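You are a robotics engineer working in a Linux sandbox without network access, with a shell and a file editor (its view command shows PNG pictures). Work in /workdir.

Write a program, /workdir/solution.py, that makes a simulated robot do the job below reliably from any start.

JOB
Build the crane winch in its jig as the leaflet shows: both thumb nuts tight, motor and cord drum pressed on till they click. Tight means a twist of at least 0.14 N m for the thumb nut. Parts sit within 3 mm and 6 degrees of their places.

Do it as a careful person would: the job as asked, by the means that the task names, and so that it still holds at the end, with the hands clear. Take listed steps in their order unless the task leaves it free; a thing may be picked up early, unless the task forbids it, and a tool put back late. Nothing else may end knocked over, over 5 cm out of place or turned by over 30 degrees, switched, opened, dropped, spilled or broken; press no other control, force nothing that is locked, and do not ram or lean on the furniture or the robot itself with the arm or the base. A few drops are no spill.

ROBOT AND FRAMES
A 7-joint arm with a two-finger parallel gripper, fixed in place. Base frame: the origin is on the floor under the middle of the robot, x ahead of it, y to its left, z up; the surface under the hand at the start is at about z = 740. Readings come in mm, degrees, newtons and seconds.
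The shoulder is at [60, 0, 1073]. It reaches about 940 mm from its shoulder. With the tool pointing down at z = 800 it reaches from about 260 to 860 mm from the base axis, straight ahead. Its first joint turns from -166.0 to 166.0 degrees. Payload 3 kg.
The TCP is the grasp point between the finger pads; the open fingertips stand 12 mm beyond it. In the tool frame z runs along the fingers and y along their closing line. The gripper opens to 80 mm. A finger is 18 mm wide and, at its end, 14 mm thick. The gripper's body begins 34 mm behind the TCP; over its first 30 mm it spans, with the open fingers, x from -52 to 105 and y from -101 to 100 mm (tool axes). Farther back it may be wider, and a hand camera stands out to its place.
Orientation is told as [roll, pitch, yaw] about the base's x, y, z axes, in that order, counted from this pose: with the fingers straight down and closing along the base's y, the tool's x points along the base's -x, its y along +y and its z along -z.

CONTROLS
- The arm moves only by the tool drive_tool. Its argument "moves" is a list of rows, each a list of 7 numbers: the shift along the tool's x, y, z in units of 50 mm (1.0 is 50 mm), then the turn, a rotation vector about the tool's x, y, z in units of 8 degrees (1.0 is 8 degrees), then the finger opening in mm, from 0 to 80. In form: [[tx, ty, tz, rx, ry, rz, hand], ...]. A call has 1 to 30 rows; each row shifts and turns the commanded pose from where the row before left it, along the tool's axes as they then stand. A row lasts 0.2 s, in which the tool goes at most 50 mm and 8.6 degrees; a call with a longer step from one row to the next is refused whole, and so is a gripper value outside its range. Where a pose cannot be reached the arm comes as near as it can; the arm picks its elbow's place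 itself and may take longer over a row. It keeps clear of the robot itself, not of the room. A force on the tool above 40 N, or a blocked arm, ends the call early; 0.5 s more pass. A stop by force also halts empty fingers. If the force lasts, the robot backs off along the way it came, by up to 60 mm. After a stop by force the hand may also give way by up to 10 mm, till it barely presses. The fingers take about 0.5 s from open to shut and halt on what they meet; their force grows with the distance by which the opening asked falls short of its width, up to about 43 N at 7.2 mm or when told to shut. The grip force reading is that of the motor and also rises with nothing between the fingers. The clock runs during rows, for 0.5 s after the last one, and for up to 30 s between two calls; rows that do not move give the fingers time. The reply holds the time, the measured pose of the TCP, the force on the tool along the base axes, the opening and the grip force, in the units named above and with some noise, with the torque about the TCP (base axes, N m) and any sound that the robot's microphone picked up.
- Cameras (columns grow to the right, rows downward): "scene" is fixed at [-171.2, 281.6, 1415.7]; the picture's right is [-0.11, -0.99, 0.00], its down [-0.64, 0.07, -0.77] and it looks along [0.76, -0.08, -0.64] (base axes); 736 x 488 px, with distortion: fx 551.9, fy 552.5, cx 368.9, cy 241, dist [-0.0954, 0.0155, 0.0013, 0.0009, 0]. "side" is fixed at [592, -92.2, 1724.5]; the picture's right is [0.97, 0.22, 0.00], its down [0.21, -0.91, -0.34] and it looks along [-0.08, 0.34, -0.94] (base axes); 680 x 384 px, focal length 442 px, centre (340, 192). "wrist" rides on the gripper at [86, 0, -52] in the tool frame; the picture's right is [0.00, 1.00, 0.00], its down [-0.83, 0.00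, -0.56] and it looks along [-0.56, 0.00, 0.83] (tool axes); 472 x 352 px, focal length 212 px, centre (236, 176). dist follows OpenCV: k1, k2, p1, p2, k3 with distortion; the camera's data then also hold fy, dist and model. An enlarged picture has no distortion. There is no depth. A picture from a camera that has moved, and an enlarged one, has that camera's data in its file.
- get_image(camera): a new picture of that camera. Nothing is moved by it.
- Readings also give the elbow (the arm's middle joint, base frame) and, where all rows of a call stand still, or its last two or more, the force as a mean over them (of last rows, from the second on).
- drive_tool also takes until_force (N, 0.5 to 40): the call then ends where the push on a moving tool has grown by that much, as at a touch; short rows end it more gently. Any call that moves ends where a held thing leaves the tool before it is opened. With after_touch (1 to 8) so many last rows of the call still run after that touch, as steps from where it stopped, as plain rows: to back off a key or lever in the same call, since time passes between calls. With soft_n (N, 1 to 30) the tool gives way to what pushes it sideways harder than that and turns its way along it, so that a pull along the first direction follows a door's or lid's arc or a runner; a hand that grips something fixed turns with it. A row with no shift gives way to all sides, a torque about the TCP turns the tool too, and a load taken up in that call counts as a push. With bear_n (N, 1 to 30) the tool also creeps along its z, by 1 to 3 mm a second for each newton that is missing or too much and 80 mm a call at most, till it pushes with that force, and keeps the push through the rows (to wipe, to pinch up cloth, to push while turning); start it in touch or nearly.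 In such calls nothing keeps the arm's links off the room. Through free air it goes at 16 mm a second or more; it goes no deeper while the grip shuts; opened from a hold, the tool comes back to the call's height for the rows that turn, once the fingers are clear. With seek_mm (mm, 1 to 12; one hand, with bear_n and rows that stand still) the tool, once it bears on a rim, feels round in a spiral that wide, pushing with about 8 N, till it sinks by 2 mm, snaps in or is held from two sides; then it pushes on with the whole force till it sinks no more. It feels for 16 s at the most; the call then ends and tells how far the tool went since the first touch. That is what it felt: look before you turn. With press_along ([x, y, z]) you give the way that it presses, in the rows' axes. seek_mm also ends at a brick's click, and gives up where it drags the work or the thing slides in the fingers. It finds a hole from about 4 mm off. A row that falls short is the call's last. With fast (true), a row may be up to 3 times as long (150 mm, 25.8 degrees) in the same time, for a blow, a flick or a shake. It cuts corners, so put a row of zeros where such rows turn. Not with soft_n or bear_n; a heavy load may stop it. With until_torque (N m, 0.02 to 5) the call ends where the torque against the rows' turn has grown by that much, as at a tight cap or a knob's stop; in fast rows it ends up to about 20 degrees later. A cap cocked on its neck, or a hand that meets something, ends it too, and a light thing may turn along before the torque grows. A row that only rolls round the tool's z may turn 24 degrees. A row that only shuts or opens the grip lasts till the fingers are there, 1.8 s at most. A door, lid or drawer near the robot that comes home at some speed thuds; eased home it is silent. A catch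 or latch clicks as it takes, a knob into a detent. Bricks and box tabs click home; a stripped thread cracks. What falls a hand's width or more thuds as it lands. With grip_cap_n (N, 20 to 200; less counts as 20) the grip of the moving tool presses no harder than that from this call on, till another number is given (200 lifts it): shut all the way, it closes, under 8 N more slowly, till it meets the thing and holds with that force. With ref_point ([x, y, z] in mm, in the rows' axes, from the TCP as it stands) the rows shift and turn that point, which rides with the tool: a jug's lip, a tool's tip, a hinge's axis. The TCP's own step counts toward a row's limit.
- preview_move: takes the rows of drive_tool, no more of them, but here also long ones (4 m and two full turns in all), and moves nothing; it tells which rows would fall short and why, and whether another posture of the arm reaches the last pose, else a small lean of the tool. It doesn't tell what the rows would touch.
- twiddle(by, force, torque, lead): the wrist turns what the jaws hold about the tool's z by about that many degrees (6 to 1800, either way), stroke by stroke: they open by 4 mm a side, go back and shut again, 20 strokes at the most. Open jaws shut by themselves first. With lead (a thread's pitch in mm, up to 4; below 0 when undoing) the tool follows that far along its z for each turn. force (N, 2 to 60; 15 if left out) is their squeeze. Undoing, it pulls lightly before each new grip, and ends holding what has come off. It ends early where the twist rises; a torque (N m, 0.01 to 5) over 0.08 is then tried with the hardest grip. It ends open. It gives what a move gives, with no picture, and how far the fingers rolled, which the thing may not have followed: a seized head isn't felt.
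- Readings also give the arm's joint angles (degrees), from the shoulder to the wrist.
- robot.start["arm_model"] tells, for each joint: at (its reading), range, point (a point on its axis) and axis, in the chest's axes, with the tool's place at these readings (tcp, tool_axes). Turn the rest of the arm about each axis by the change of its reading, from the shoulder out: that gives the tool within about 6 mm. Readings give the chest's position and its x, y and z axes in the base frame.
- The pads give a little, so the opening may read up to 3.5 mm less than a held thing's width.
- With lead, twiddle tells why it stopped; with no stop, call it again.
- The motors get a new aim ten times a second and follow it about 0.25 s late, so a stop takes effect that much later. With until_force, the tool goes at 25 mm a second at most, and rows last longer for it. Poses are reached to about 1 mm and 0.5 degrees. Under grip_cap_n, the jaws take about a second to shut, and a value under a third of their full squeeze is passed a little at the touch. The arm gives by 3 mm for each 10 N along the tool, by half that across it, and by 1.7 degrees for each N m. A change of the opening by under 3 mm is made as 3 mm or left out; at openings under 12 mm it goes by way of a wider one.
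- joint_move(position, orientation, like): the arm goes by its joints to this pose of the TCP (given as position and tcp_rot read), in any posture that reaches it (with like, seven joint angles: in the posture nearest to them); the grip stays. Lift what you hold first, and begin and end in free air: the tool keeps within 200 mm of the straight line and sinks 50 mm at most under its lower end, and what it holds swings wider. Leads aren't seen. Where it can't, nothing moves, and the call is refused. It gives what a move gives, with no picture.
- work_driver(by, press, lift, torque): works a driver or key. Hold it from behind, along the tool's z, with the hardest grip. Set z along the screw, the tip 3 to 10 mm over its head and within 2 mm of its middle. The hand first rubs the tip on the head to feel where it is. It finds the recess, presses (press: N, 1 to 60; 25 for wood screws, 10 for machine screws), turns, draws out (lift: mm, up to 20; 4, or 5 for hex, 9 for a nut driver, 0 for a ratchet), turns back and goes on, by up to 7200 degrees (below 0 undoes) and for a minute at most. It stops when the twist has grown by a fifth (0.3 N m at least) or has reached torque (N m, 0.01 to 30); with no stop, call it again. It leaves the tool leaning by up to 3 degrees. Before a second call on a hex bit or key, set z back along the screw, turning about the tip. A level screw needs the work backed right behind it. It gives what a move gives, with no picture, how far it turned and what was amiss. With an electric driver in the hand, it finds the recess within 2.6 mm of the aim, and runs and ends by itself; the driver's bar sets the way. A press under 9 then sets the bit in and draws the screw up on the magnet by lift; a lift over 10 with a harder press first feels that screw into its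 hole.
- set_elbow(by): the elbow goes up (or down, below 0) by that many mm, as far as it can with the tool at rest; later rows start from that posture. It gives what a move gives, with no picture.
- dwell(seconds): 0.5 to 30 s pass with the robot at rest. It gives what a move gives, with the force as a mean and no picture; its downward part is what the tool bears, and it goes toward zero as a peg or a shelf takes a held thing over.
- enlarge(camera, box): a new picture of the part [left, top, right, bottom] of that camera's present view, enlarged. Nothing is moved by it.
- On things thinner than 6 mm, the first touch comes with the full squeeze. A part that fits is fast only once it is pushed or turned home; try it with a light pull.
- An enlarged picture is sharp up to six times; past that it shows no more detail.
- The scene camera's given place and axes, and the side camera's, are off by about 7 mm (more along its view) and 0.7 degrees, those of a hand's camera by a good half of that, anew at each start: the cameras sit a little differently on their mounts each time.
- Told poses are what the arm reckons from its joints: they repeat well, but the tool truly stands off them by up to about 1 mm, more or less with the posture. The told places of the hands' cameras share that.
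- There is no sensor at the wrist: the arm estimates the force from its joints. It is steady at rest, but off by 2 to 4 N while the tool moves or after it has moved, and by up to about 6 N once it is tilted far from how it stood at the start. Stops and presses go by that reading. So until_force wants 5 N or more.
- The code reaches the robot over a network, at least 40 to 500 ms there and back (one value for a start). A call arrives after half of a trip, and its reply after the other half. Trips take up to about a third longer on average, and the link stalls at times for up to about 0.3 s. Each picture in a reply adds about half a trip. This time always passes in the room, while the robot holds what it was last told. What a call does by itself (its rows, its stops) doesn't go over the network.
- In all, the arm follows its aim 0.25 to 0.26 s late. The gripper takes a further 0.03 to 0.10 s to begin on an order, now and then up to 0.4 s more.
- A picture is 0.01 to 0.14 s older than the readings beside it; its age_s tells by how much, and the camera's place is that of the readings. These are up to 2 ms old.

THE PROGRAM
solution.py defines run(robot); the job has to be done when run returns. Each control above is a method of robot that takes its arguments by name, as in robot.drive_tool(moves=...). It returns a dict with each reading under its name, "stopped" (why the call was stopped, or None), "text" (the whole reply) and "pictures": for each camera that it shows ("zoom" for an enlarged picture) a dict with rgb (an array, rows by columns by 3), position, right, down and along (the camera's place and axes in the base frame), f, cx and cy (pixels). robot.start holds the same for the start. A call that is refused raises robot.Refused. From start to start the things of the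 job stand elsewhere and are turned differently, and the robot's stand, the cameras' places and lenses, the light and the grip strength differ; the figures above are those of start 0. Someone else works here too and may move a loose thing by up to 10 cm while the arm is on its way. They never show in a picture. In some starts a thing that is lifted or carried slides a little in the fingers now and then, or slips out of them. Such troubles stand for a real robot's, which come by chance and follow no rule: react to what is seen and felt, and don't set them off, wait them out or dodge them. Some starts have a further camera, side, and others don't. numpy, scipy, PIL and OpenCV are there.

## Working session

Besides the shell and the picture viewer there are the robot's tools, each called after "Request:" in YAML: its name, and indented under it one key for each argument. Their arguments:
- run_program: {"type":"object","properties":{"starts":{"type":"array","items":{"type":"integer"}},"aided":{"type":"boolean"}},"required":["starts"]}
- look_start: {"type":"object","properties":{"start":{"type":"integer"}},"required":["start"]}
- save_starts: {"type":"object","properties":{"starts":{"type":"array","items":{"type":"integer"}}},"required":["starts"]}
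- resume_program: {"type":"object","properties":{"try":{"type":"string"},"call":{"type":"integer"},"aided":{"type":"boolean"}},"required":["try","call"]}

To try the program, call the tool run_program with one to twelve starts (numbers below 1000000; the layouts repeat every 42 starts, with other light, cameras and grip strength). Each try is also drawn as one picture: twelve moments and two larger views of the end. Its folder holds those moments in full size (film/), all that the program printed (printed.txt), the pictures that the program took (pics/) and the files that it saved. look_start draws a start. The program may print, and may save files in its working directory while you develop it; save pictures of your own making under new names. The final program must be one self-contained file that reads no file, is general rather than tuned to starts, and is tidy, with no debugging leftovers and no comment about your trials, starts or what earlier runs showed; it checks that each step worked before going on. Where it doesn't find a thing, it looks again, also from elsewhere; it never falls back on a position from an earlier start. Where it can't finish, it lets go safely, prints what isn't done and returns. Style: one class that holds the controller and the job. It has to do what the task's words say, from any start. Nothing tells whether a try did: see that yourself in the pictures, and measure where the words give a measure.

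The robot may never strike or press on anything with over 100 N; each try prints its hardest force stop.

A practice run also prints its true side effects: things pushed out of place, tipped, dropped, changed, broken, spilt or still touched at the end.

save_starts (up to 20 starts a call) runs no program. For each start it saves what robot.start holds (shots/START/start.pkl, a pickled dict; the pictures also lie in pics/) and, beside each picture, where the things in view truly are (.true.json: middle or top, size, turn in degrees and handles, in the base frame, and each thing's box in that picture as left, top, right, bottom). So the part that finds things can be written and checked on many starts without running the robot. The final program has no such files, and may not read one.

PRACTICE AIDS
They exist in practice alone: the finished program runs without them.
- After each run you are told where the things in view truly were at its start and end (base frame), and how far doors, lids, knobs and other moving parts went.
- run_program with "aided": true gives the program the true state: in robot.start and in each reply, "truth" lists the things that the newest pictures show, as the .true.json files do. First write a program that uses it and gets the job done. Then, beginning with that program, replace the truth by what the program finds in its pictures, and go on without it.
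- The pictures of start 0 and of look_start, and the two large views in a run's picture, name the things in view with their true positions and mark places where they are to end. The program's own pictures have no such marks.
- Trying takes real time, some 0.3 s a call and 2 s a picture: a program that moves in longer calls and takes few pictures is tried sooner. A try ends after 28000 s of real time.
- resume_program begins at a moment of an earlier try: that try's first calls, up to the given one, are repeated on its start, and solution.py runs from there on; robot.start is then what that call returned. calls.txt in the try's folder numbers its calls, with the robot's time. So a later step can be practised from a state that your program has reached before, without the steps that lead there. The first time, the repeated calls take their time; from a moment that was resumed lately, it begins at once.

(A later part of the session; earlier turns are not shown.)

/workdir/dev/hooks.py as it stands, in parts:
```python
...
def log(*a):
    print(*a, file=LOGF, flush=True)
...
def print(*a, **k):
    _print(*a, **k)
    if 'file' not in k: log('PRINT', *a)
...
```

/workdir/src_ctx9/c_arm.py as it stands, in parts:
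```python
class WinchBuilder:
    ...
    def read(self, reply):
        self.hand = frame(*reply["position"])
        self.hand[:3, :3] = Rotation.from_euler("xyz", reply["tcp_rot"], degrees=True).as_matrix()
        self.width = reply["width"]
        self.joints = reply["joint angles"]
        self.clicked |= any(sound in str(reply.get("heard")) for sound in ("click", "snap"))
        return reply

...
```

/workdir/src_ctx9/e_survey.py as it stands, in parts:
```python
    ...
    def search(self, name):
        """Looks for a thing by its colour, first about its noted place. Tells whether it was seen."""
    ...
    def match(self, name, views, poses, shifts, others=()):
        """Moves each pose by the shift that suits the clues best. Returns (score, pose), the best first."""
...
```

View /workdir/dev/m1.png

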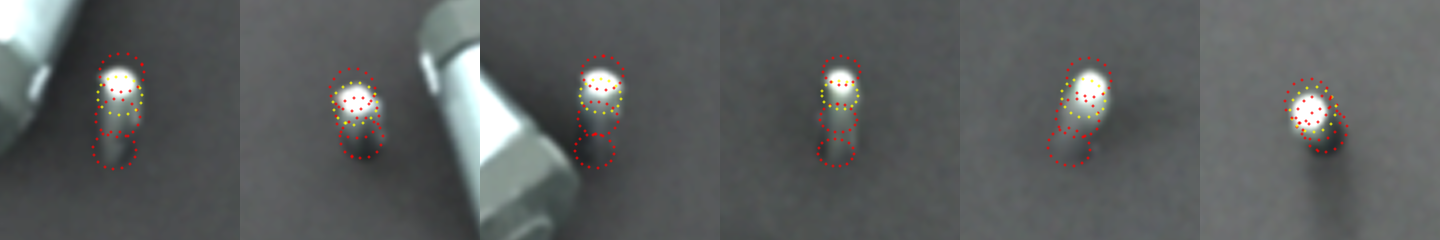

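```bash
cd /workdir && cat > dev/dr.py <<'EOF'
import glob,re,numpy as np
TRUE = {'case': 'winch case', 'bridge': 'bridge plate', 'left shaft': 'short shaft', 'middle shaft': 'short shaft', 'left nut': 'thumb nut', 'right nut': 'thumb nut', 'motor': 'winch motor', 'drum': 'cord drum', **{k: k for k in ('long shaft', 'red gear', 'green gear', 'white gear', 'spacer')}}
rows=[]
for f in sorted(glob.glob('runs/0[2-9]*_start*/log.txt')):
    if int(f[5:8])<25: continue
    L=open(f).read().split('\n'); last=None; seen=set()
    for i,l in enumerate(L):
        m=re.search(r' p \[([^\]]*)\]',l)
        if l.startswith('#') and m: last=np.array(eval(m[1])); 
        m=re.match(r'PRINT Trying again: (LAB dropped the (.*) at row|the (.*) slipped out)',l)
        if m:
            name=m[2] or m[3]
            if name in seen or 'shaft' in name: continue
            seen.add(name); res=None
            for k in L[i:]:
                t=re.match(r'\s+TRUE moved '+TRUE[name]+r' \[([^\]]*)\] yaw \S+ tilt (\d+)',k)
                if t: res=(np.array(eval(t[1])),int(t[2]))
                if k.startswith(('<< comb','PRINT Stop')): break
            rows.append((name.replace('left ','').replace('right ',''),'nat' if m[3] else 'lab',round(last[2]),f'({last[0]:.0f},{last[1]:.0f})',f'tilt {res[1]} d {np.hypot(*(res[0]-last)[:2]):.0f}' if res else 'lost',f[5:-8].replace('_start','.')))
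cur=None
for r in sorted(rows):
    if r[0]!=cur: print('\n'+r[0],end=': '); cur=r[0]
    print(r[1][0].upper(),r[2],r[3],r[4],end='; ')
EOF
python dev/dr.py
```

```text
bridge: L 122 (-16,-14) tilt 21 d 34; L 122 (-63,-28) tilt 0 d 33; L 123 (-26,-13) tilt 0 d 83; N 124 (-182,-62) tilt 0 d 30; 
case: L 42 (-20,-1) tilt 4 d 20; L 42 (-95,20) tilt 0 d 41; L 43 (-1,9) tilt 10 d 13; L 43 (-142,29) tilt 0 d 27; L 44 (3,-0) tilt 0 d 8; N 50 (1,20) tilt 0 d 20; N 53 (-169,115) tilt 0 d 56; N 124 (-236,61) tilt 0 d 48; 
drum: L 122 (30,-0) tilt 0 d 182; L 123 (31,0) tilt 0 d 156; L 124 (197,-144) tilt 0 d 56; L 127 (30,2) tilt 0 d 159; N 122 (77,71) lost; N 124 (124,-159) tilt 180 d 1617; 
green gear: L 102 (125,-0) tilt 35 d 38; L 103 (28,1) tilt 180 d 263; L 104 (122,-25) tilt 0 d 46; L 105 (244,7) tilt 57 d 33; N 105 (261,17) tilt 180 d 17; 
motor: L 91 (-41,-1) tilt 44 d 5; L 95 (-49,-2) tilt 38 d 12; L 96 (-48,-0) tilt 0 d 8; L 105 (-23,8) tilt 97 d 64; L 111 (229,35) tilt 0 d 41; L 123 (252,14) tilt 90 d 54; N 68 (326,24) lost; 
nut: L 80 (46,-38) tilt 180 d 72; L 81 (-66,-1) tilt 0 d 44; L 81 (-66,-1) tilt 51 d 91; L 81 (57,-22) tilt 0 d 47; L 81 (68,2) tilt 30 d 1; L 82 (-67,-0) tilt 0 d 1; L 82 (-76,6) tilt 180 d 355; L 101 (43,-12) tilt 180 d 216; N 81 (-133,49) tilt 90 d 15; N 82 (-49,-52) tilt 180 d 25; N 82 (166,-177) tilt 180 d 45; N 83 (35,116) tilt 0 d 35; 
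red gear: L 130 (152,11) tilt 0 d 62; L 130 (195,56) tilt 38 d 29; 
spacer: L 123 (0,-75) lost; L 124 (-146,-127) lost; N 123 (32,1) tilt 90 d 87; 
white gear: L 105 (-21,-0) tilt 36 d 58; L 105 (52,-12) tilt 0 d 47; L 105 (64,36) tilt 49 d 72; L 106 (-19,0) tilt 49 d 166; 
```

```bash
cd /workdir; ls; wc -l src/*; cat src/a_geo.py src/b_parts.py
```

```text
__pycache__
dev
pics
runs
shots
solution.py
src
src_ctx4
src_ctx6
src_ctx7
src_ctx9
start0
  191 src/a_geo.py
  139 src/b_parts.py
  176 src/c_arm.py
  186 src/d_vision.py
  297 src/e_survey.py
  245 src/f_handle.py
  161 src/g_seat.py
   62 src/h_job.py
    3 src/z_run.py
 1460 total
"""Builds the crane winch in its jig.

Parts are spotted by colour, measured by fitting their edges in the wrist camera's pictures,
and set in place by touch. Lengths are in mm, angles in degrees, poses are 4 x 4 matrices.
The hand's frame has its origin at the TCP, z up the fingers and y along their closing line;
the wrist camera looks along its x.
"""
from collections import namedtuple
from contextlib import suppress
from itertools import product

import cv2
import numpy as np
from numpy.linalg import inv, norm
from scipy.optimize import least_squares
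from scipy.spatial import KDTree
from scipy.spatial.transform import Rotation

Box = namedtuple("Box", "x0 x1 y0 y1 z0 z1 edges", defaults=["tbv"])
Rod = namedtuple("Rod", "x y r z0 z1 edges teeth tip flat", defaults=["tbv", 0, 0, 99])
Picture = namedtuple("Picture", "camera f centre image hand width")
Grip = namedtuple("Grip", "x z yaws width cost", defaults=[0])


def twist(v):
    """The pose made of a shift v[:3] and a rotation vector v[3:]."""
    pose = np.eye(4)
    pose[:3, :3] = Rotation.from_rotvec(np.radians(v[3:6])).as_matrix()
    pose[:3, 3] = v[:3]
    return pose


def untwist(pose):
    return np.r_[pose[:3, 3], np.degrees(Rotation.from_matrix(pose[:3, :3]).as_rotvec())]


def frame(x=0.0, y=0.0, z=0.0, yaw=0.0):
    return twist([x, y, z, 0.0, 0.0, yaw])


def lean(pitch, roll=0.0):
    return twist([0.0, 0.0, 0.0, roll, pitch, 0.0])


def raised(pose, by):
    return frame(z=by) @ pose


def apply(pose, points):
    return np.asarray(points, float) @ pose[:3, :3].T + pose[:3, 3]


def wrap(angle):
    return (angle + 180) % 360 - 180


def yaw_of(pose):
    return np.degrees(np.arctan2(pose[1, 0] - pose[0, 1], pose[0, 0] + pose[1, 1]))


def tilt_of(pose):
    return np.degrees(np.arccos(np.clip(pose[2, 2], -1, 1)))


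def octant(normals):
    """For each normal the nearest of eight directions in a half turn."""
    return np.round(np.arctan2(normals[:, 1], normals[:, 0]) * 8 / np.pi).astype(int) % 8


def grid(reach, height, step):
    """The points of a block about the origin."""
    return np.array(list(product(*(np.arange(-(r // step), r // step + 1) * step for r in (reach, reach, height)))))


def ring(x, y, r, z):
    return Rod(x, y, r, z, z, "t")


def bore(r, z0, z1):
    return [ring(0, 0, r, z0), ring(0, 0, r, z1)]


def outline(shape, step, eye=None):
    """Points and directions along the top (t), bottom (b) and upright (v) edges of a shape."""
    points, along = [], []

    def line(a, b):
        a, b = np.array(a, float), np.array(b, float)
        length = norm(b - a)
        trim = min(0.2, 2.0 / length)
        s = np.linspace(trim, 1 - trim, int(min(length / step, 40)) + 2)
        points.append(a + s[:, None] * (b - a))
        along.append(np.tile((b - a) / length, (len(s), 1)))

    for s in shape:
        levels = [z for z, key in ((s.z1, "t"), (s.z0, "b")) if key in s.edges or eye is None]
        if isinstance(s, Box):
            corners = [(s.x0, s.y0), (s.x1, s.y0), (s.x1, s.y1), (s.x0, s.y1)]
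            for a, b in zip(corners, corners[1:] + corners[:1]):
                for z in levels:
                    line((*a, z), (*b, z))
                if "v" in s.edges:
                    line((*a, s.z0), (*a, s.z1))
            continue
        if s.teeth:
            a = (np.arange(s.teeth)[:, None] + (-0.14, 0.14, 0.33, 0.67)).ravel() * 2 * np.pi / s.teeth
            r = np.tile((s.tip, s.tip, s.r, s.r), s.teeth)
            for z, every in ((s.z1, 1), (s.z0, 4)):
                corners = np.c_[s.x + r * np.cos(a), s.y + r * np.sin(a), np.full(len(a), z)]
                sides = (np.roll(corners, -1, 0) - corners)[::every]
                points.append(corners[::every] + sides / 2)
                along.append(sides / norm(sides, axis=1, keepdims=True))
            continue
        a = np.linspace(0, 2 * np.pi, int(np.clip(2 * np.pi * s.r / step, 12, 120)), endpoint=False)
        y = np.clip(s.r * np.sin(a), -s.flat, s.flat)
        for z in levels:
            points.append(np.c_[s.x + s.r * np.cos(a), s.y + y, np.full(len(a), z)])
            along.append(np.c_[-np.sin(a), np.cos(a) * (np.abs(y) < s.flat), np.zeros(len(a))])
        if "v" not in s.edges:
            continue
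        sides = np.arange(4) * np.pi / 2
        if eye is not None:
            dx, dy = eye[0] - s.x, eye[1] - s.y
            if np.hypot(dx, dy) < 2 * s.r:
                continue
            sides = np.arctan2(dy, dx) + np.array([-1, 1]) * np.arccos(s.r / np.hypot(dx, dy))
        for b in sides:
            y = np.clip(s.r * np.sin(b), -s.flat, s.flat)
            foot = (s.x + np.sign(np.cos(b)) * np.sqrt(max(s.r ** 2 - y ** 2, 0)), s.y + y)
            line((*foot, s.z0), (*foot, s.z1))
    return np.vstack(points), np.vstack(along)


def hidden(shape, eye, points, grow):
    """Tells which points the shape, grown by so many mm, hides from the eye."""
    ray = eye - points
    ray[np.abs(ray) < 1e-9] = 1e-9
    out = np.zeros(len(points), bool)
    for s in shape:
        if s.z1 == s.z0:
            continue
        slabs = [(2, s.z0, s.z1)]
        near, far = np.zeros(len(points)), np.ones(len(points))
        if isinstance(s, Box):
            slabs += [(0, s.x0, s.x1), (1, s.y0, s.y1)]
        else:
            slabs.append((1, s.y - s.flat, s.y + s.flat))
            o = points[:, :2] - (s.x, s.y)
            a, b = (ray[:, :2] ** 2).sum(1), (o * ray[:, :2]).sum(1)
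            root = np.sqrt(np.maximum(b * b - a * ((o ** 2).sum(1) - (s.r + grow) ** 2), 0))
            near, far = np.maximum(near, (-b - root) / a), np.minimum(far, (-b + root) / a)
        for k, low, high in slabs:
            t0, t1 = (low - grow - points[:, k]) / ray[:, k], (high + grow - points[:, k]) / ray[:, k]
            near, far = np.maximum(near, np.minimum(t0, t1)), np.minimum(far, np.maximum(t0, t1))
        out |= near < far
    return out


def distance(shape, points):
    """How far the nearest point is from the shape; below zero where it is inside."""
    nearest = np.inf
    for s in shape:
        up = np.abs(points[:, 2] - (s.z0 + s.z1) / 2) - (s.z1 - s.z0) / 2
        if isinstance(s, Box):
            out = np.c_[np.abs(points[:, 0] - (s.x0 + s.x1) / 2) - (s.x1 - s.x0) / 2,
                        np.abs(points[:, 1] - (s.y0 + s.y1) / 2) - (s.y1 - s.y0) / 2, up]
        else:
            out = np.c_[np.hypot(points[:, 0] - s.x, points[:, 1] - s.y) - s.r, up]
        gaps = norm(np.maximum(out, 0), axis=1) + np.minimum(out.max(1), 0)
        nearest = min(nearest, gaps.min(initial=np.inf))
    return nearest


def mirrored(*boxes):
    """The boxes and their mirror images across y = 0."""
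    return [b for box in boxes for b in (box, box._replace(y0=-box.y1, y1=-box.y0))]


def fingers(width, bulge=0.0):
    half = width / 2
    return mirrored(Box(-9, 9, half - bulge, half + 14.5, -12, 9), Box(-10.5, 10.5, half + 1, half + 27, 8, 40))


def shaft(length):
    return [Rod(0, 0, 2, 0.7, length - 0.7), Rod(0, 0, 1.3, 0, length, "t")]


def gear(teeth, root, tip, z0, z1):
    return [Rod(0, 0, root, z0, z1, "", teeth, tip), Rod(0, 0, 4.5, 0, 19.7), *bore(2.15, 0, 19.7)]


# The hand without its fingers: palm, connector, camera and wrist.
PALM = [Box(-26, 26, -101, 101, 34, 100), Box(22, 52, -22, 22, 42, 100), Box(-110, -74, -20, 20, 40, 90),
        Box(-90, 0, -25, 25, 60, 100), Rod(0, 0, 60, 100, 330)]
CORNERS = np.array([corner for box in PALM[:3] for corner in product(box[0:2], box[2:4], box[4:5])])
MOUNT = frame(-86.38, 0, 51.0) @ lean(-34.22) @ frame(yaw=90) @ lean(0, 180)
VIEW = np.array([472, 352])
FOCUS = 211.7
SHOULDER = np.array([60.0, 0.0, 1073.0])
UPPER_ARM, FOREARM = 326.6, 392.8
TOOL_AXES = np.array([-1, 1, -1, -1, 1, -1])
TABLE = 740.0

BOSSES = (-20, 4, 30)
STUDS = (-67, 67)
SOCKET = -40.6
SHAPES = {
    "jig": [Box(-99.8, 99.8, -45.8, 45.8, 0, 10, "t"), Box(76.9, 82.3, -20, 20, 10, 17),
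            *mirrored(Box(56.2, 72.2, 28.7, 34.1, 10, 17), Box(-72.2, -56.2, 28.7, 34.1, 10, 17),
                      Box(-82.3, -76.9, 8, 24, 10, 17))],
    "tray": [Box(-99.7, 99.7, -47.8, 47.8, 0, 6, "tb"), Rod(68, 27.5, 9.8, 6, 16.4),
             *(Rod(x, 30.5, 5.9, 6, 16.4) for x in (-75, -30, 15))],
    "case": [Box(-76.1, 76.1, -28, 28, 0, 3.2, "b"), Box(-73.6, 73.6, -25.5, 25.5, 0, 3.2, "t"),
             *mirrored(Box(-76.1, 76.1, 25.5, 28, 0, 13, "t")),
             Box(-76.1, -73.6, -28, 28, 0, 13, "t"), Box(73.6, 76.1, -28, 28, 0, 13, "t"),
             Box(-86, -76.1, -6.5, 6.5, 0, 4.2),
             *(s for x in BOSSES for s in (Rod(x, 0, 5.8, 3.2, 11.8), ring(x, 0, 2.1, 11.8))),
             *(s for x in STUDS for s in (Rod(x, 0, 5.6, 3.2, 32.7), Rod(x, 0, 2.5, 32.7, 45.8, "tv")))],
    "bridge": [Box(-76.1, 76.1, -17.1, 17.1, 0, 3, "tb"), ring(SOCKET, 0, 4.1, 3),
               *mirrored(Box(-26, 10, 14.6, 17.1, 3, 12.3, "tv"), Box(-51.3, -29.9, 8.2, 10, 3, 13, "tb")),
               Box(-53.1, -51.3, -10, 10, 3, 13), Box(-29.9, -28.1, -10, 10, 3, 13),
               *(ring(x, 0, 2.25, 3) for x in BOSSES), *(ring(x, 0, 2.8, 3) for x in STUDS)],
    "left shaft": shaft(35),
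    "middle shaft": shaft(35),
    "long shaft": shaft(58),
    "red gear": gear(40, 19.0, 21.05, 3.05, 7.6),
    "green gear": gear(36, 17.0, 19.05, 9.1, 13.6) + [Rod(0, 0, 6.2, 2.6, 9.1, "bv")],
    "white gear": gear(56, 17.5, 18.8, 14.9, 19.45) + [Rod(0, 0, 6.2, 8.6, 14.9, "bv")],
    "left nut": [Rod(0, 0, 6, 0.5, 5.2, "bv"), Rod(0, 0, 9.4, 5.2, 14, "", 24, 10.17), *bore(2.77, 0.5, 14)],
    "motor": [Rod(0, 0, 10, 9.7, 28.7, flat=7.55), Rod(0, 0, 10, 28.7, 33.7, "tv", flat=7.55),
              Box(-6.55, 6.55, -7.55, 7.55, 9.7, 28.7, "v"), Rod(0, 0, 4.9, 33.7, 36, "t"), ring(0, 0, 1, 37.1),
              Rod(0, 0, 3, 0.4, 5.6), Rod(0, 0, 3, 8, 9.7, "b")],
    "spacer": [Rod(0, 0, 7, 0.2, 7.9), *bore(2.25, 0.2, 7.9)],
    "drum": [Rod(0, 0, 15, 0, 3), Rod(0, 0, 10.7, 3, 16.8, "bv"), Rod(0, 0, 15, 16.8, 20),
             ring(0, 0, 7.1, 20), Rod(0, 0, 5, 20, 24, "t"), ring(0, 0, 2.1, 0)],
}
SHAPES["right nut"] = SHAPES["left nut"]
CLOUDS = {name: outline(shape, 4)[0] for name, shape in SHAPES.items()}
MIDDLES = {name: (cloud.min(0) + cloud.max(0)) / 2 for name, cloud in CLOUDS.items()}
TOOTHLESS = {name: [Rod(s.x, s.y, (s.r + s.tip) / 2, s.z0, s.z1) if getattr(s, "teeth", 0) else s for s in shape]
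             for name, shape in SHAPES.items()}
MOTOR_DOT = np.array([0, -7.55, 24.7])
LEAFLET_SLOPE = np.tan(np.radians(28))

# Colours as log(R/G), log(B/G) and log brightness, all relative to the green mat.
MAT_TINT = (-0.22, -0.19)
COLOURS = {"mat": (0, 0, 0), "yellow": (0.5, -1.3, 0.2), "brass": (0.42, -0.66, 0.2), "orange": (0.8, -0.6, 0.1),
           "red": (1.4, 0, -0.2), "green": (-0.7, -0.5, -0.2), "blue": (-0.29, 0.73, -0.2),
           "grey": (0.24, 0.15, 0.3), "black": (0.24, 0.15, -1.07)}

PAINT = {"tray": "black", "case": "yellow", "bridge": "yellow", "red gear": "red", "green gear": "green",
         "left nut": "brass", "right nut": "brass", "spacer": "orange", "drum": "blue"}

# How things look on the mat: half length, half width, height of what is seen.
LOOKS = {"jig": (100, 46, 8), "tray": (100, 48, 5), "case": (77, 29, 8), "bridge": (76, 17, 3),
         "drum": (15, 15, 15), "spacer": (6, 6, 5), "left nut": (9, 9, 10), "right nut": (9, 9, 10)}

TRAY_SLOTS = {"left shaft": frame(15, 30.5, 6), "middle shaft": frame(-30, 30.5, 6),
              "long shaft": frame(-75, 30.5, 6), "red gear": frame(0, -20, 6), "green gear": frame(65, -20, 6),
              "white gear": frame(-65, -20, 6), "motor": frame(68, 27.5, 8)}

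# The steps in the leaflet's order: each part's seat in the case (the case's is in the jig), how far above
# its seat it first meets something, and how far above it may stay under a light push.
SEATS = {"case": (frame(0, 0, 10), 7, 2), "left shaft": (frame(-20, 0, 3.2), 8.6, 2),
         "middle shaft": (frame(4, 0, 3.2), 8.6, 2), "long shaft": (frame(30, 0, 3.2), 8.6, 2),
         "red gear": (frame(30, 0, 11.8), 49.4, 6), "green gear": (frame(4, 0, 11.8), 26.4, 6),
         "white gear": (frame(-20, 0, 11.8), 26.4, 6), "bridge": (frame(0, 0, 32.7), 28.5, 2.5),
         "left nut": (frame(-67, 0, 35.7), 10.1, 7.5), "right nut": (frame(67, 0, 35.7), 10.1, 7.5),
         "motor": (frame(SOCKET, 0, 26.6), 9.8, 6), "spacer": (frame(30, 0, 35.7), 25.5, 6),
         "drum": (frame(30, 0, 45), 16.2, 5)}
STROKE = 200
PITCH = 0.8
# The twists in N m at which a nut's last strokes stop; a weak grip slips before the higher one.
TWISTS = (0.3, 0.3, 0.3, 0.17, 0.17, 0.17)
KEYED = ("case", "bridge", "motor")
PRESSED = ("motor", "drum")
NUTS = ("left nut", "right nut")
SHAFTS = ("left shaft", "middle shaft", "long shaft")
PLATES = ("case", "bridge")
REVERSIBLE = (*SHAFTS, "spacer")
SLENDER = (*SHAFTS, "motor")
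PECKS = ((0, 0), (0.9, 0), (-0.9, 0), (0, 0.9), (0, -0.9), (0, 0), (1.9, 0), (-1.9, 0), (1.1, 1.2), (-1.1, -1.2),
         (1.1, -1.2), (-1.1, 1.2), (3, 0), (-3, 0))
AXLES = {"red gear": "long shaft", "green gear": "middle shaft", "white gear": "left shaft", "bridge": "long shaft",
         "spacer": "long shaft", "drum": "long shaft"}
# What is looked over once more after a step: the shafts before they are covered, and the finished winch.
REVIEWS = {"white gear": SHAFTS, "drum": ("case", "bridge", *NUTS, *PRESSED)}

# Grips: where along the part, the fingertips' height over its foot, the hand's yaws, the width held.
ANY_YAW = range(0, 360, 15)
GRIPS = {"case": [Grip(0, 1.8, (0, 180), 56), Grip(-67, 15, ANY_YAW, 11.2, 8), Grip(67, 15, ANY_YAW, 11.2, 8)],
         "left shaft": [Grip(0, 19, ANY_YAW, 4)], "middle shaft": [Grip(0, 19, ANY_YAW, 4)],
         "long shaft": [Grip(0, 36, ANY_YAW, 4)], "red gear": [Grip(0, 9, ANY_YAW, 9)],
         "green gear": [Grip(0, 3.5, ANY_YAW, 36)], "white gear": [Grip(0, 7, ANY_YAW, 36)],
         "bridge": [Grip(-7, 1.5, (0, 180), 34.2), Grip(SOCKET, 4.5, (90, 270), 25, 8)],
         "left nut": [Grip(0, 2, ANY_YAW, 19.7)], "right nut": [Grip(0, 2, ANY_YAW, 19.7)],
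         "motor": [Grip(0, 21, (0, 180), 15.2)], "spacer": [Grip(0, 1.5, ANY_YAW, 14)],
         "drum": [Grip(0, 2, ANY_YAW, 30)]}

# Grips for a part that has tumbled, with the height of the point that the pads take.
TUMBLED_GRIPS = {"case": [Grip(0, 10, (0, 180), 56), *(Grip(x, 27, ANY_YAW, 11.2, 8) for x in STUDS)],
                 "left shaft": [Grip(0, 28, ANY_YAW, 4), Grip(0, 18, ANY_YAW, 4, 8)],
                 "long shaft": [Grip(0, 46, ANY_YAW, 4), Grip(0, 29, ANY_YAW, 4, 8)],
                 "red gear": [Grip(0, 5.3, ANY_YAW, 41)], "green gear": [Grip(0, 11.3, ANY_YAW, 37)],
                 "white gear": [Grip(0, 17.2, ANY_YAW, 37)],
                 "bridge": [Grip(-7, 10, (0, 180), 34.2), Grip(SOCKET, 11, (90, 270), 25, 8)],
                 "left nut": [Grip(0, 9.6, ANY_YAW, 19.7)],
                 "motor": [Grip(0, 29, (0, 180), 15.2), Grip(0, 29, (45, 75, 105, 135, 225, 255, 285, 315), 20, 4)],
                 "spacer": [Grip(0, 4, ANY_YAW, 14)], "drum": [Grip(0, 10, ANY_YAW, 30)]}
TUMBLED_GRIPS.update({"middle shaft": TUMBLED_GRIPS["left shaft"], "right nut": TUMBLED_GRIPS["left nut"]})
# How far the hand may pitch with its fingertips at the table.
PITCH_RANGE = (-25.5, 45.5)
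# How a part may lie in the fingers: as it was taken, slid down, pushed aside, slid far down. Each has the share of
# found edges under which it is tried, its handicap, how far the part has sunk, and the spread about that.
HOLDS = ((1.0, 0, 0, (0.3, 0.7, 0.7, 1, 0.4, 1.5)), (0.8, 0.1, 0, (0.05, 0.7, 3, 1, 6, 2)),
         (0.8, 0.15, 0, (1.5, 0.7, 0.3, 1, 3, 2)), (0.55, 0.15, 13, (1, 0.7, 4, 1, 6, 2)))


def attitudes(name):
    """The ways in which a dropped part may have come to rest."""
    if name in PLATES:
        tilts = ((0, 0), (9, 0), (-9, 0), (0, 17), (0, -17))
        return [frame(yaw=yaw) @ lean(*tilt) for yaw in range(0, 360, 5) for tilt in tilts]
    step = 9 if name in SHAFTS else 15
    return [frame(yaw=yaw) @ lean(tilt) @ frame(yaw=spin)
            for tilt in range(0, 91 if name in REVERSIBLE else 181, step)
            for yaw in np.linspace(0, 360, int(360 * np.sin(np.radians(tilt)) / step) + 1, endpoint=False)
            for spin in (range(0, 180, 45) if name == "motor" else [0])]
```

```bash
cd /workdir; cat src/c_arm.py src/d_vision.py
```

```text
class WinchBuilder:
    def __init__(self, robot):
        self.robot = robot
        self.random = np.random.default_rng(0)
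        self.mount_error = np.eye(4)
        self.floor = frame(z=TABLE)
        self.leaflet = np.zeros((0, 3))
        self.pose = {}
        self.on_tray = list(TRAY_SLOTS)
        self.built = []
        self.astray = set()
        self.held = None
        self.taken = self.in_hand = np.eye(4)
        self.opening = 80.0
        self.grip_width = 0.0
        self.clicked = False
        self.read(robot.start)
        self.aim = self.hand

    # ------------------------------------------------------------------ the arm

    def read(self, reply):
        self.hand = frame(*reply["position"])
        self.hand[:3, :3] = Rotation.from_euler("xyz", reply["tcp_rot"], degrees=True).as_matrix()
        self.width = reply["width"]
        self.joints = reply["joint angles"]
        self.clicked |= any(sound in str(reply.get("heard")) for sound in ("click", "snap"))
        return reply

    @staticmethod
    def azimuth(hand):
        return np.degrees(np.arctan2(hand[1, 3] - SHOULDER[1], hand[0, 3] - SHOULDER[0]))

    def wrist(self, hand):
        """The last joint's angle from the middle of its range."""
        return wrap(self.azimuth(hand) - yaw_of(hand) + 45)

    @staticmethod
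    def contortion(hand, joint):
        """How far the forearm and the hand must roll for a steep pose, with the wrist joint there and the elbow up."""
        stretch, side = norm(joint), np.array([-joint[1], joint[0], 0]) / norm(joint[:2])
        bend = np.arccos((stretch ** 2 + FOREARM ** 2 - UPPER_ARM ** 2) / (2 * stretch * FOREARM)) + np.radians(12)
        hinge = np.cross(hand[:3, 2], joint * np.cos(bend) + np.cross(side, joint) * np.sin(bend)) / stretch
        forearm = np.degrees(np.arctan2(norm(np.cross(hinge, side)), hinge @ side - 0.1))
        return max(forearm, abs(wrap(45 - np.degrees(np.arctan2(*hinge @ hand[:3, :2])))))

    def strain(self, hand):
        """The cost of a pose for the arm: small where it is easy, infinite where it is out of reach."""
        flange = apply(hand, (0, 0, 207)) - SHOULDER
        out = flange - hand[:3, 2] * (flange @ hand[:3, 2])
        joint = flange - 88 * out / norm(out)
        stretch, turn = norm(joint), abs(self.wrist(hand))
        if stretch > 710 or norm(flange[:2]) < 215:
            return np.inf
        if tilt_of(hand) > 22:
            turn = max(turn, self.contortion(hand, joint))
        if turn > 142:
            return np.inf
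        return (max(stretch - 675, 215 - stretch, 0) / 15) ** 2 + (max(turn - 110, 0) / 20) ** 2

    def line(self, start, goal, step):
        """Poses from start to goal, turning the way that keeps the wrist within its range."""
        turn = wrap(self.azimuth(goal) - self.azimuth(start)) - self.wrist(goal) + self.wrist(start)
        first, last = (untwist(frame(yaw=-yaw_of(start) - t) @ p)[3:] for t, p in ((0, start), (turn, goal)))
        shift = goal[:3, 3] - start[:3, 3]
        count = int(max(1, np.ceil(norm(shift) / step), np.ceil((abs(turn) + norm(last - first)) / 8)))
        return [frame(*(start[:3, 3] + k * shift), yaw_of(start) + k * turn)
                @ twist([0, 0, 0, *(first + k * (last - first))]) for k in np.arange(1, count + 1) / count]

    def row(self, motion):
        return [*map(float, motion * TOOL_AXES / (50, 50, 50, 8, 8, 8)), float(self.opening)]

    def run_rows(self, rows, goal, **options):
        """Runs rows that lead to the goal. Tells whether they got through without a stop."""
        stopped = any(self.read(self.robot.drive_tool(moves=rows[k:k + 30], **options))["stopped"]
                      for k in range(0, len(rows), 30))
        miss = untwist(inv(goal) @ self.hand)
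        self.aim = self.hand if stopped or norm(miss[:3]) > 2 or norm(miss[3:]) > 1 else goal
        if self.held and not self.holds():
            raise RuntimeError(f"the {self.held} slipped out of the fingers")
        return not stopped

    def drive(self, *goals, step=40.0, rest=2, **options):
        """Goes through the goals in straight lines. Tells whether it got through without a stop."""
        poses = [self.aim]
        for goal in goals:
            poses += self.line(poses[-1], goal, step)
        poses += poses[-1:] * rest
        return self.run_rows([self.row(untwist(inv(a) @ b)) for a, b in zip(poses, poses[1:])], poses[-1], **options)

    def touch(self, *goals, force=6.0, step=1.5):
        """Goes slowly through the goals. Tells whether it met something."""
        return not self.drive(*goals, step=step, rest=1, until_force=force)

    def settle(self, target, offset, within):
        """Brings a point of the hand over the target; a short hop frees the joints from their friction."""
        for _ in range(2):
            miss = (target - apply(self.hand, offset))[:2]
            if norm(miss) < within:
                return
            goal = frame(*miss) @ self.aim
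            self.drive(raised(goal, 4), goal, step=2)

    def set_fingers(self, opening):
        self.opening = float(np.clip(opening, 0, 80))
        self.drive(rest=3)

    def unwind(self):
        """Where the elbow has swung aside, takes the empty hand high up and puts the arm in its easy posture."""
        if abs(self.joints[2]) < 50:
            return
        heading, height = float(self.azimuth(self.floor)), TABLE + 360
        self.drive(raised(self.aim, height - self.aim[2, 3]))
        place = apply(frame(*SHOULDER[:2], height, heading), (450, 0, 0))
        with suppress(self.robot.Refused):
            self.read(self.robot.joint_move(position=place.tolist(), orientation=[0.0, 0.0, heading + 45],
                                            like=[heading, -20.0, 0.0, 135.0, 0.0, 60.0, -45.0]))
        self.aim = self.hand

    # ------------------------------------------------------------------ keeping clear of things

    def points_of(self, name):
        return apply(self.pose[name], CLOUDS[name])

    def near(self, point):
        return [name for name in self.pose if norm(self.points_of(name) - point, axis=1).min() < 70]

    def scenery(self, names, but=(), shapes=SHAPES):
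        return [(shapes[name], self.pose[name]) for name in names if name not in but and name != self.held]

    def obstacles(self, *but):
        names = [name for name in self.pose if name != self.held and name not in but]
        return np.vstack([self.leaflet, *map(self.points_of, names)])

    def clearance(self, hand, opening, points):
        """The gap between the hand and the points, or between its body and the table."""
        near = points[norm(points[:, :2] - hand[:2, 3], axis=1) < 170 + 5 * tilt_of(hand)]
        return min(distance(PALM + fingers(opening), apply(inv(hand), near)),
                   apply(hand, CORNERS)[:, 2].min() - self.floor[2, 3])

    def solid(self, points, *but):
        """Tells whether any of the points, which lie close together, is inside a thing."""
        return any(distance(shape, apply(inv(pose), points)) < 0 for shape, pose in self.scenery(self.pose, but)
                   if norm(pose[:3, 3] - points[0]) < 200)

    def blocked(self, hand, opening, name, stroke=0):
        """Tells whether the fingertips, coming down and closing by the stroke, meet anything but the part."""
        across = opening / 2 + np.linspace(-stroke / 2, 14, 7 + int(stroke / 4.5))
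        tips = apply(hand, list(product((-9, 0, 9), np.r_[across, -across], [-12])))
        way = np.vstack([tips + (0, 0, height) for height in (1.2, 4, 7, 10, 15, 20, 30, 40)])
        return way[:, 2].min() < self.floor[2, 3] or self.solid(way, name)

    def travel(self, goal):
        """Goes up, across and down, no higher than it takes to pass over everything."""
        points = self.obstacles()
        opening = self.width if self.held else max(self.width, self.opening)

        def clear(hand):
            load = distance(SHAPES[self.held], apply(inv(hand @ self.in_hand), points)) if self.held else np.inf
            return min(self.clearance(hand, opening, points), load) > 9

        height = max(self.aim[2, 3], goal[2, 3])
        route = [raised(self.aim, height - self.aim[2, 3]), raised(goal, height - goal[2, 3])]
        if max(map(tilt_of, route)) > 42 and abs(self.wrist(goal) - self.wrist(self.aim)) > 30:
            route[1:1] = [frame(*np.mean(route, axis=0)[:3, 3], yaw_of(pose)) for pose in route]
        for _ in range(20):
            if all(clear(hand) for a, b in zip(route, route[1:]) for hand in self.line(a, b, 15)):
                break
            route = [raised(pose, 10) for pose in route]
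        ends = [self.aim, *route, goal]
        goals = [b for a, b in zip(ends, ends[1:]) if norm(a - b) > 1e-6]
        arrived = self.drive(*goals, step=25 if self.held else 40)
        if arrived and self.aim is self.hand:
            arrived = self.drive(goal, step=20)
        return arrived and norm(goal[:3, 3] - self.hand[:3, 3]) < 10

    # ------------------------------------------------------------------ pictures

    def picture(self, points=None):
        """A wrist picture, enlarged about these points where some are given."""
        low, size = np.zeros(2), VIEW * 1.0
        if points is not None:
            seen = apply(inv(self.hand @ MOUNT @ self.mount_error), points)
            uv = np.clip(VIEW / 2 + FOCUS * seen[:, :2] / np.maximum(seen[:, 2:], 10), 0, VIEW)
            size = VIEW * np.clip(((np.ptp(uv, axis=0) + 30) / VIEW).max(), 1 / 5, 1)
            low = np.clip((uv.min(0) + uv.max(0) - size) / 2, 0, VIEW - size)
        reply = self.robot.enlarge(camera="wrist", box=[float(v) for v in (*low, *(low + size))])
        return self.develop(reply["pictures"]["zoom"])

    def develop(self, shot):
        camera = np.eye(4)
        camera[:3, :3] = Rotation.from_matrix(np.c_[shot["right"], shot["down"], shot["along"]]).as_matrix()
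        camera[:3, 3] = shot["position"]
        image = cv2.GaussianBlur(shot["rgb"].astype(np.float32), (0, 0), 0.8)
        return Picture(camera, shot["f"], np.array([shot["cx"], shot["cy"]]) - 0.5, image, self.hand, self.width)

    def project(self, picture, points):
        seen = apply(inv(picture.camera @ self.mount_error), points)
        return picture.centre + picture.f * seen[:, :2] / np.maximum(seen[:, 2:], 1)

    # ------------------------------------------------------------------ spotting things by colour

    def labels(self, picture, blanked=()):
        """For each pixel the number of the nearest colour; 255 on the fingers and on blanked things."""
        log = np.log(picture.image + 4)
        tint = np.dstack([log[..., 0] - log[..., 1], log[..., 2] - log[..., 1], log.mean(2)])
        mat = np.array([*MAT_TINT, 0])
        for reach in (0.14, 0.08):
            near = norm(tint[..., :2] - mat[:2], axis=2) < reach
            if near.sum() > 500:
                mat = np.median(tint[near], axis=0)
        gaps = [(((tint - mat - colour) * (1, 1, 0.2)) ** 2).sum(2) for colour in COLOURS.values()]
        labels = np.argmin(gaps, axis=0).astype(np.uint8)
        blanks = [self.points_of(name) for name in blanked]
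        if picture.width is not None:
            blanks += [apply(picture.hand, outline([box], 5)[0]) for box in fingers(picture.width, 4)]
        for points in blanks:
            hull = cv2.convexHull(np.clip(self.project(picture, points), -1e4, 1e4).astype(np.int32))
            cv2.fillConvexPoly(labels, hull, 255)
            cv2.polylines(labels, [hull], True, 255, 3)
        return labels

    def chart(self, picture, labels, plane, cell=2.0, cells=500):
        """The labels as they lie in a plane, in a square of cells about the plane's origin."""
        ticks = (np.arange(cells) - cells / 2) * cell
        grid = np.stack([*np.meshgrid(ticks, ticks), np.zeros((cells, cells))], -1).reshape(-1, 3)
        uv = np.clip(self.project(picture, apply(plane, grid)), -10, 1e4).astype(np.float32)
        return cv2.remap(labels, uv.reshape(cells, cells, 2), None, cv2.INTER_NEAREST, borderValue=255)

    @staticmethod
    def mat_in(chart):
        """The largest patch of the mat's colour."""
        patches = cv2.morphologyEx((chart == 0).astype(np.uint8), cv2.MORPH_OPEN, np.ones((3, 3)))
        count, numbers, stats, _ = cv2.connectedComponentsWithStats(patches, connectivity=4)
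        return numbers == 1 + stats[1:, cv2.CC_STAT_AREA].argmax() if count > 1 else patches > 0

    def spots(self, name, picture, blanked=()):
        """Places where a patch of the thing's colour and size lies on the mat, as (score, pose)."""
        length, breadth, height = LOOKS[name]
        chart = self.chart(picture, self.labels(picture, blanked), raised(self.floor, height))
        match = np.float32(chart == list(COLOURS).index(PAINT.get(name, "grey")))
        inner = match - 0.5 * np.float32(chart == 0)
        outer = np.float32(chart == 0) + 0.6 * np.float32(chart == 255) - match
        gap = 2 + height / 2
        x, y = np.meshgrid(*[2.0 * np.arange(-(length + 30) // 2, (length + 30) // 2 + 1)] * 2)
        yaws = np.arange(0, 180, 4) if length > breadth else [0]
        scores = []
        for yaw in np.radians(yaws):
            u, v = x * np.cos(yaw) + y * np.sin(yaw), y * np.cos(yaw) - x * np.sin(yaw)
            out = np.maximum(abs(u) - length, abs(v) - breadth) if length > breadth else np.hypot(x, y) - length
            body, border = np.float32(out < 0), np.float32((out > gap) & (out < gap + 8))
            scores.append(cv2.filter2D(inner, -1, body / body.sum()) + cv2.filter2D(outer, -1, border / border.sum()))
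        best, turn, found = np.max(scores, axis=0), np.argmax(scores, axis=0), []
        while len(found) < 4 and best.max() > 1.15:
            row, column = np.unravel_index(best.argmax(), best.shape)
            place = frame(2 * column - len(best), 2 * row - len(best), 0, yaws[turn[row, column]])
            found.append((float(best.max()), self.floor @ place))
            cv2.circle(best, (int(column), int(row)), int(length * 0.6 + 4), 0, -1)
        return found

    # ------------------------------------------------------------------ measuring things by their edges

    def edges(self, picture, body, others, pivot):
        """The body's visible edge points: pixels, normals, and how they move with the pivot."""
        camera = picture.camera @ self.mount_error
        eye, points, ahead = camera[:3, 3], [], []
        for shape, pose in body:
            step = 5 * norm(pose[:3, 3] - eye) / picture.f
            p, along = outline(shape, step, apply(inv(pose), eye))
            points.append(apply(pose, p))
            ahead.append(apply(pose, p + 0.01 * along))
        points, ahead = np.vstack(points), np.vstack(ahead)
        uv = self.project(picture, points)
        tangent = self.project(picture, ahead) - uv
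        seen = apply(inv(camera), points)
        scale = picture.f / np.maximum(seen[:, 2], 1)
        size = np.array(picture.image.shape[1::-1])
        keep = (uv > 4).all(1) & (uv < size - 5).all(1) & (norm(tangent, axis=1) > 0.0025 * scale)
        screens = [(*b, -0.05) for b in body] + [(*o, 0.7) for o in others]
        for shape, pose, grow in screens + [(fingers(picture.width, 0 if self.held else 1.5), picture.hand, 0.5)]:
            keep[keep] = ~hidden(shape, apply(inv(pose), eye), apply(inv(pose), points[keep]), grow)
        points, uv, tangent, seen, scale = (a[keep] for a in (points, uv, tangent, seen, scale))
        normal = tangent[:, ::-1] * (-1, 1) / norm(tangent, axis=1, keepdims=True)
        flow = scale[:, None, None] * np.dstack([np.tile(np.eye(2), (len(uv), 1, 1)), -seen[:, :2] / seen[:, 2:]])
        local = flow @ camera[:3, :3].T @ pivot[:3, :3]
        slope = np.dstack([local, np.radians(np.cross(apply(inv(pivot), points)[:, None], local))])
        return uv, normal, slope, scale

    @staticmethod
    def edge_maps(image):
        """How clearly each pixel lies on an edge, for eight directions of the edge's normal."""
        gx, gy = (cv2.Sobel(image, -1, *order, scale=1 / 8) for order in ((1, 0), (0, 1)))
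        xx, xy, yy = (gx * gx).sum(2), (gx * gy).sum(2), (gy * gy).sum(2)
        maps = []
        for a in np.arange(8) * np.pi / 8:
            power = np.float32(xx * np.cos(a) ** 2 + xy * np.sin(2 * a) + yy * np.sin(a) ** 2)
            maps.append(power / (power + 25) * (power / (xx + yy + 1e-3)) ** 3)
        return maps

    def hunt(self, picture, uv, normal, slope, spread):
        """The shift within the spread that lays most edge points on edges, by annealed sampling."""
        chosen = self.random.permutation(len(uv))[:350]
        uv, normal, slope = uv[chosen], normal[chosen], slope[chosen] * spread
        way, maps = octant(normal), self.edge_maps(picture.image)
        travel = np.sqrt((slope ** 2).sum(1).mean(0))
        tries = self.random.normal(size=(3000, 6))
        for blur in np.geomspace(max(travel.max() / 6, 1), 1, 5):
            field = np.array([cv2.GaussianBlur(m, (0, 0), blur) for m in maps])
            last = np.array(field.shape)[:0:-1, None] - 1
            at = np.clip(np.rint(uv[..., None] + slope @ tries.T), 0, last).astype(np.int16)
            scores = field[way[:, None], at[:, 1], at[:, 0]].mean(0) * (1 - 0.004 * (tries ** 2).sum(1))
            best = tries[np.argsort(-scores)[:100]]
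            jitter = np.minimum(1.2 * blur / np.maximum(travel, 1e-6), 0.7)
            tries = np.vstack([best, np.repeat(best, 14, 0) + jitter * self.random.normal(size=(1400, 6))])
        return best[0] * spread

    @staticmethod
    def nearest_edges(image, uv, normal, reach):
        """For each point the offset along its normal to the likeliest edge, and that edge's clarity."""
        steps = np.arange(-np.ceil(reach) - 2, np.ceil(reach) + 2.1, 0.5)
        profile = 0
        for aside in (-1.5, 0, 1.5):
            at = (uv + aside * normal[:, ::-1] * (1, -1))[:, None] + steps[:, None] * normal[:, None]
            profile += cv2.remap(image, np.float32(at), None, cv2.INTER_CUBIC, borderMode=cv2.BORDER_REPLICATE)
        slope = norm(profile[:, 2:] - profile[:, :-2], axis=2) / 3
        left, middle, right, steps = slope[:, :-2], slope[:, 1:-1], slope[:, 2:], steps[2:-2]
        merit = (middle > left) * (middle >= right) * np.sqrt(middle) * np.exp(-(steps / reach) ** 2)
        at = np.arange(len(uv)), merit.argmax(1)
        offset = steps[at[1]] + 0.25 * (left - right)[at] / np.minimum((left - 2 * middle + right)[at], -1e-6)
        return np.where(merit[at] > 0, offset, 0), (merit[at] > 0) * middle[at] ** 2 / (middle[at] ** 2 + 25)

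    def fit(self, body, pictures, spread, pivot, others=()):
        """Lays a body, a list of (shape, pose), on its edges in the pictures.

        It may shift along and turn about the pivot's axes by about the spread.
        Returns the motion and the share of its edges that were found.
        """
        spread = np.maximum(spread, 1e-4)
        shift, motion, support = np.zeros(6), np.eye(4), 0.0
        for reach in (None, 3, 3, 2, 1.5):
            moved = [(shape, motion @ pose) for shape, pose in body]
            views = [(p, *self.edges(p, moved, others, motion @ pivot)) for p in pictures]
            views = [view for view in views if len(view[1]) >= 12]
            if not views:
                return np.eye(4), 0.0
            if reach is None:
                shift = self.hunt(*views[-1][:4], spread)
            else:
                rows = [(np.einsum("ni,nij->nj", normal, slope), min(1, 30 / len(uv)) / (0.09 + (0.12 * scale) ** 2),
                         *self.nearest_edges(p.image, uv, normal, reach)) for p, uv, normal, slope, scale in views]
                slope, trust, offset, clarity = map(np.concatenate, zip(*rows))
                step = np.zeros(6)
                for _ in range(6):
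                    agree = clarity / (1 + ((offset - slope @ step) / (0.5 * reach)) ** 2) ** 2
                    weighted = slope.T * trust * agree
                    step = np.linalg.solve(weighted @ slope + np.diag(spread ** -2),
                                           weighted @ offset - shift / spread ** 2)
                shift = shift + step
                support = float((clarity * (np.abs(offset - slope @ step) < 1)).mean())
            motion = pivot @ twist(shift) @ inv(pivot)
        return motion, support
```

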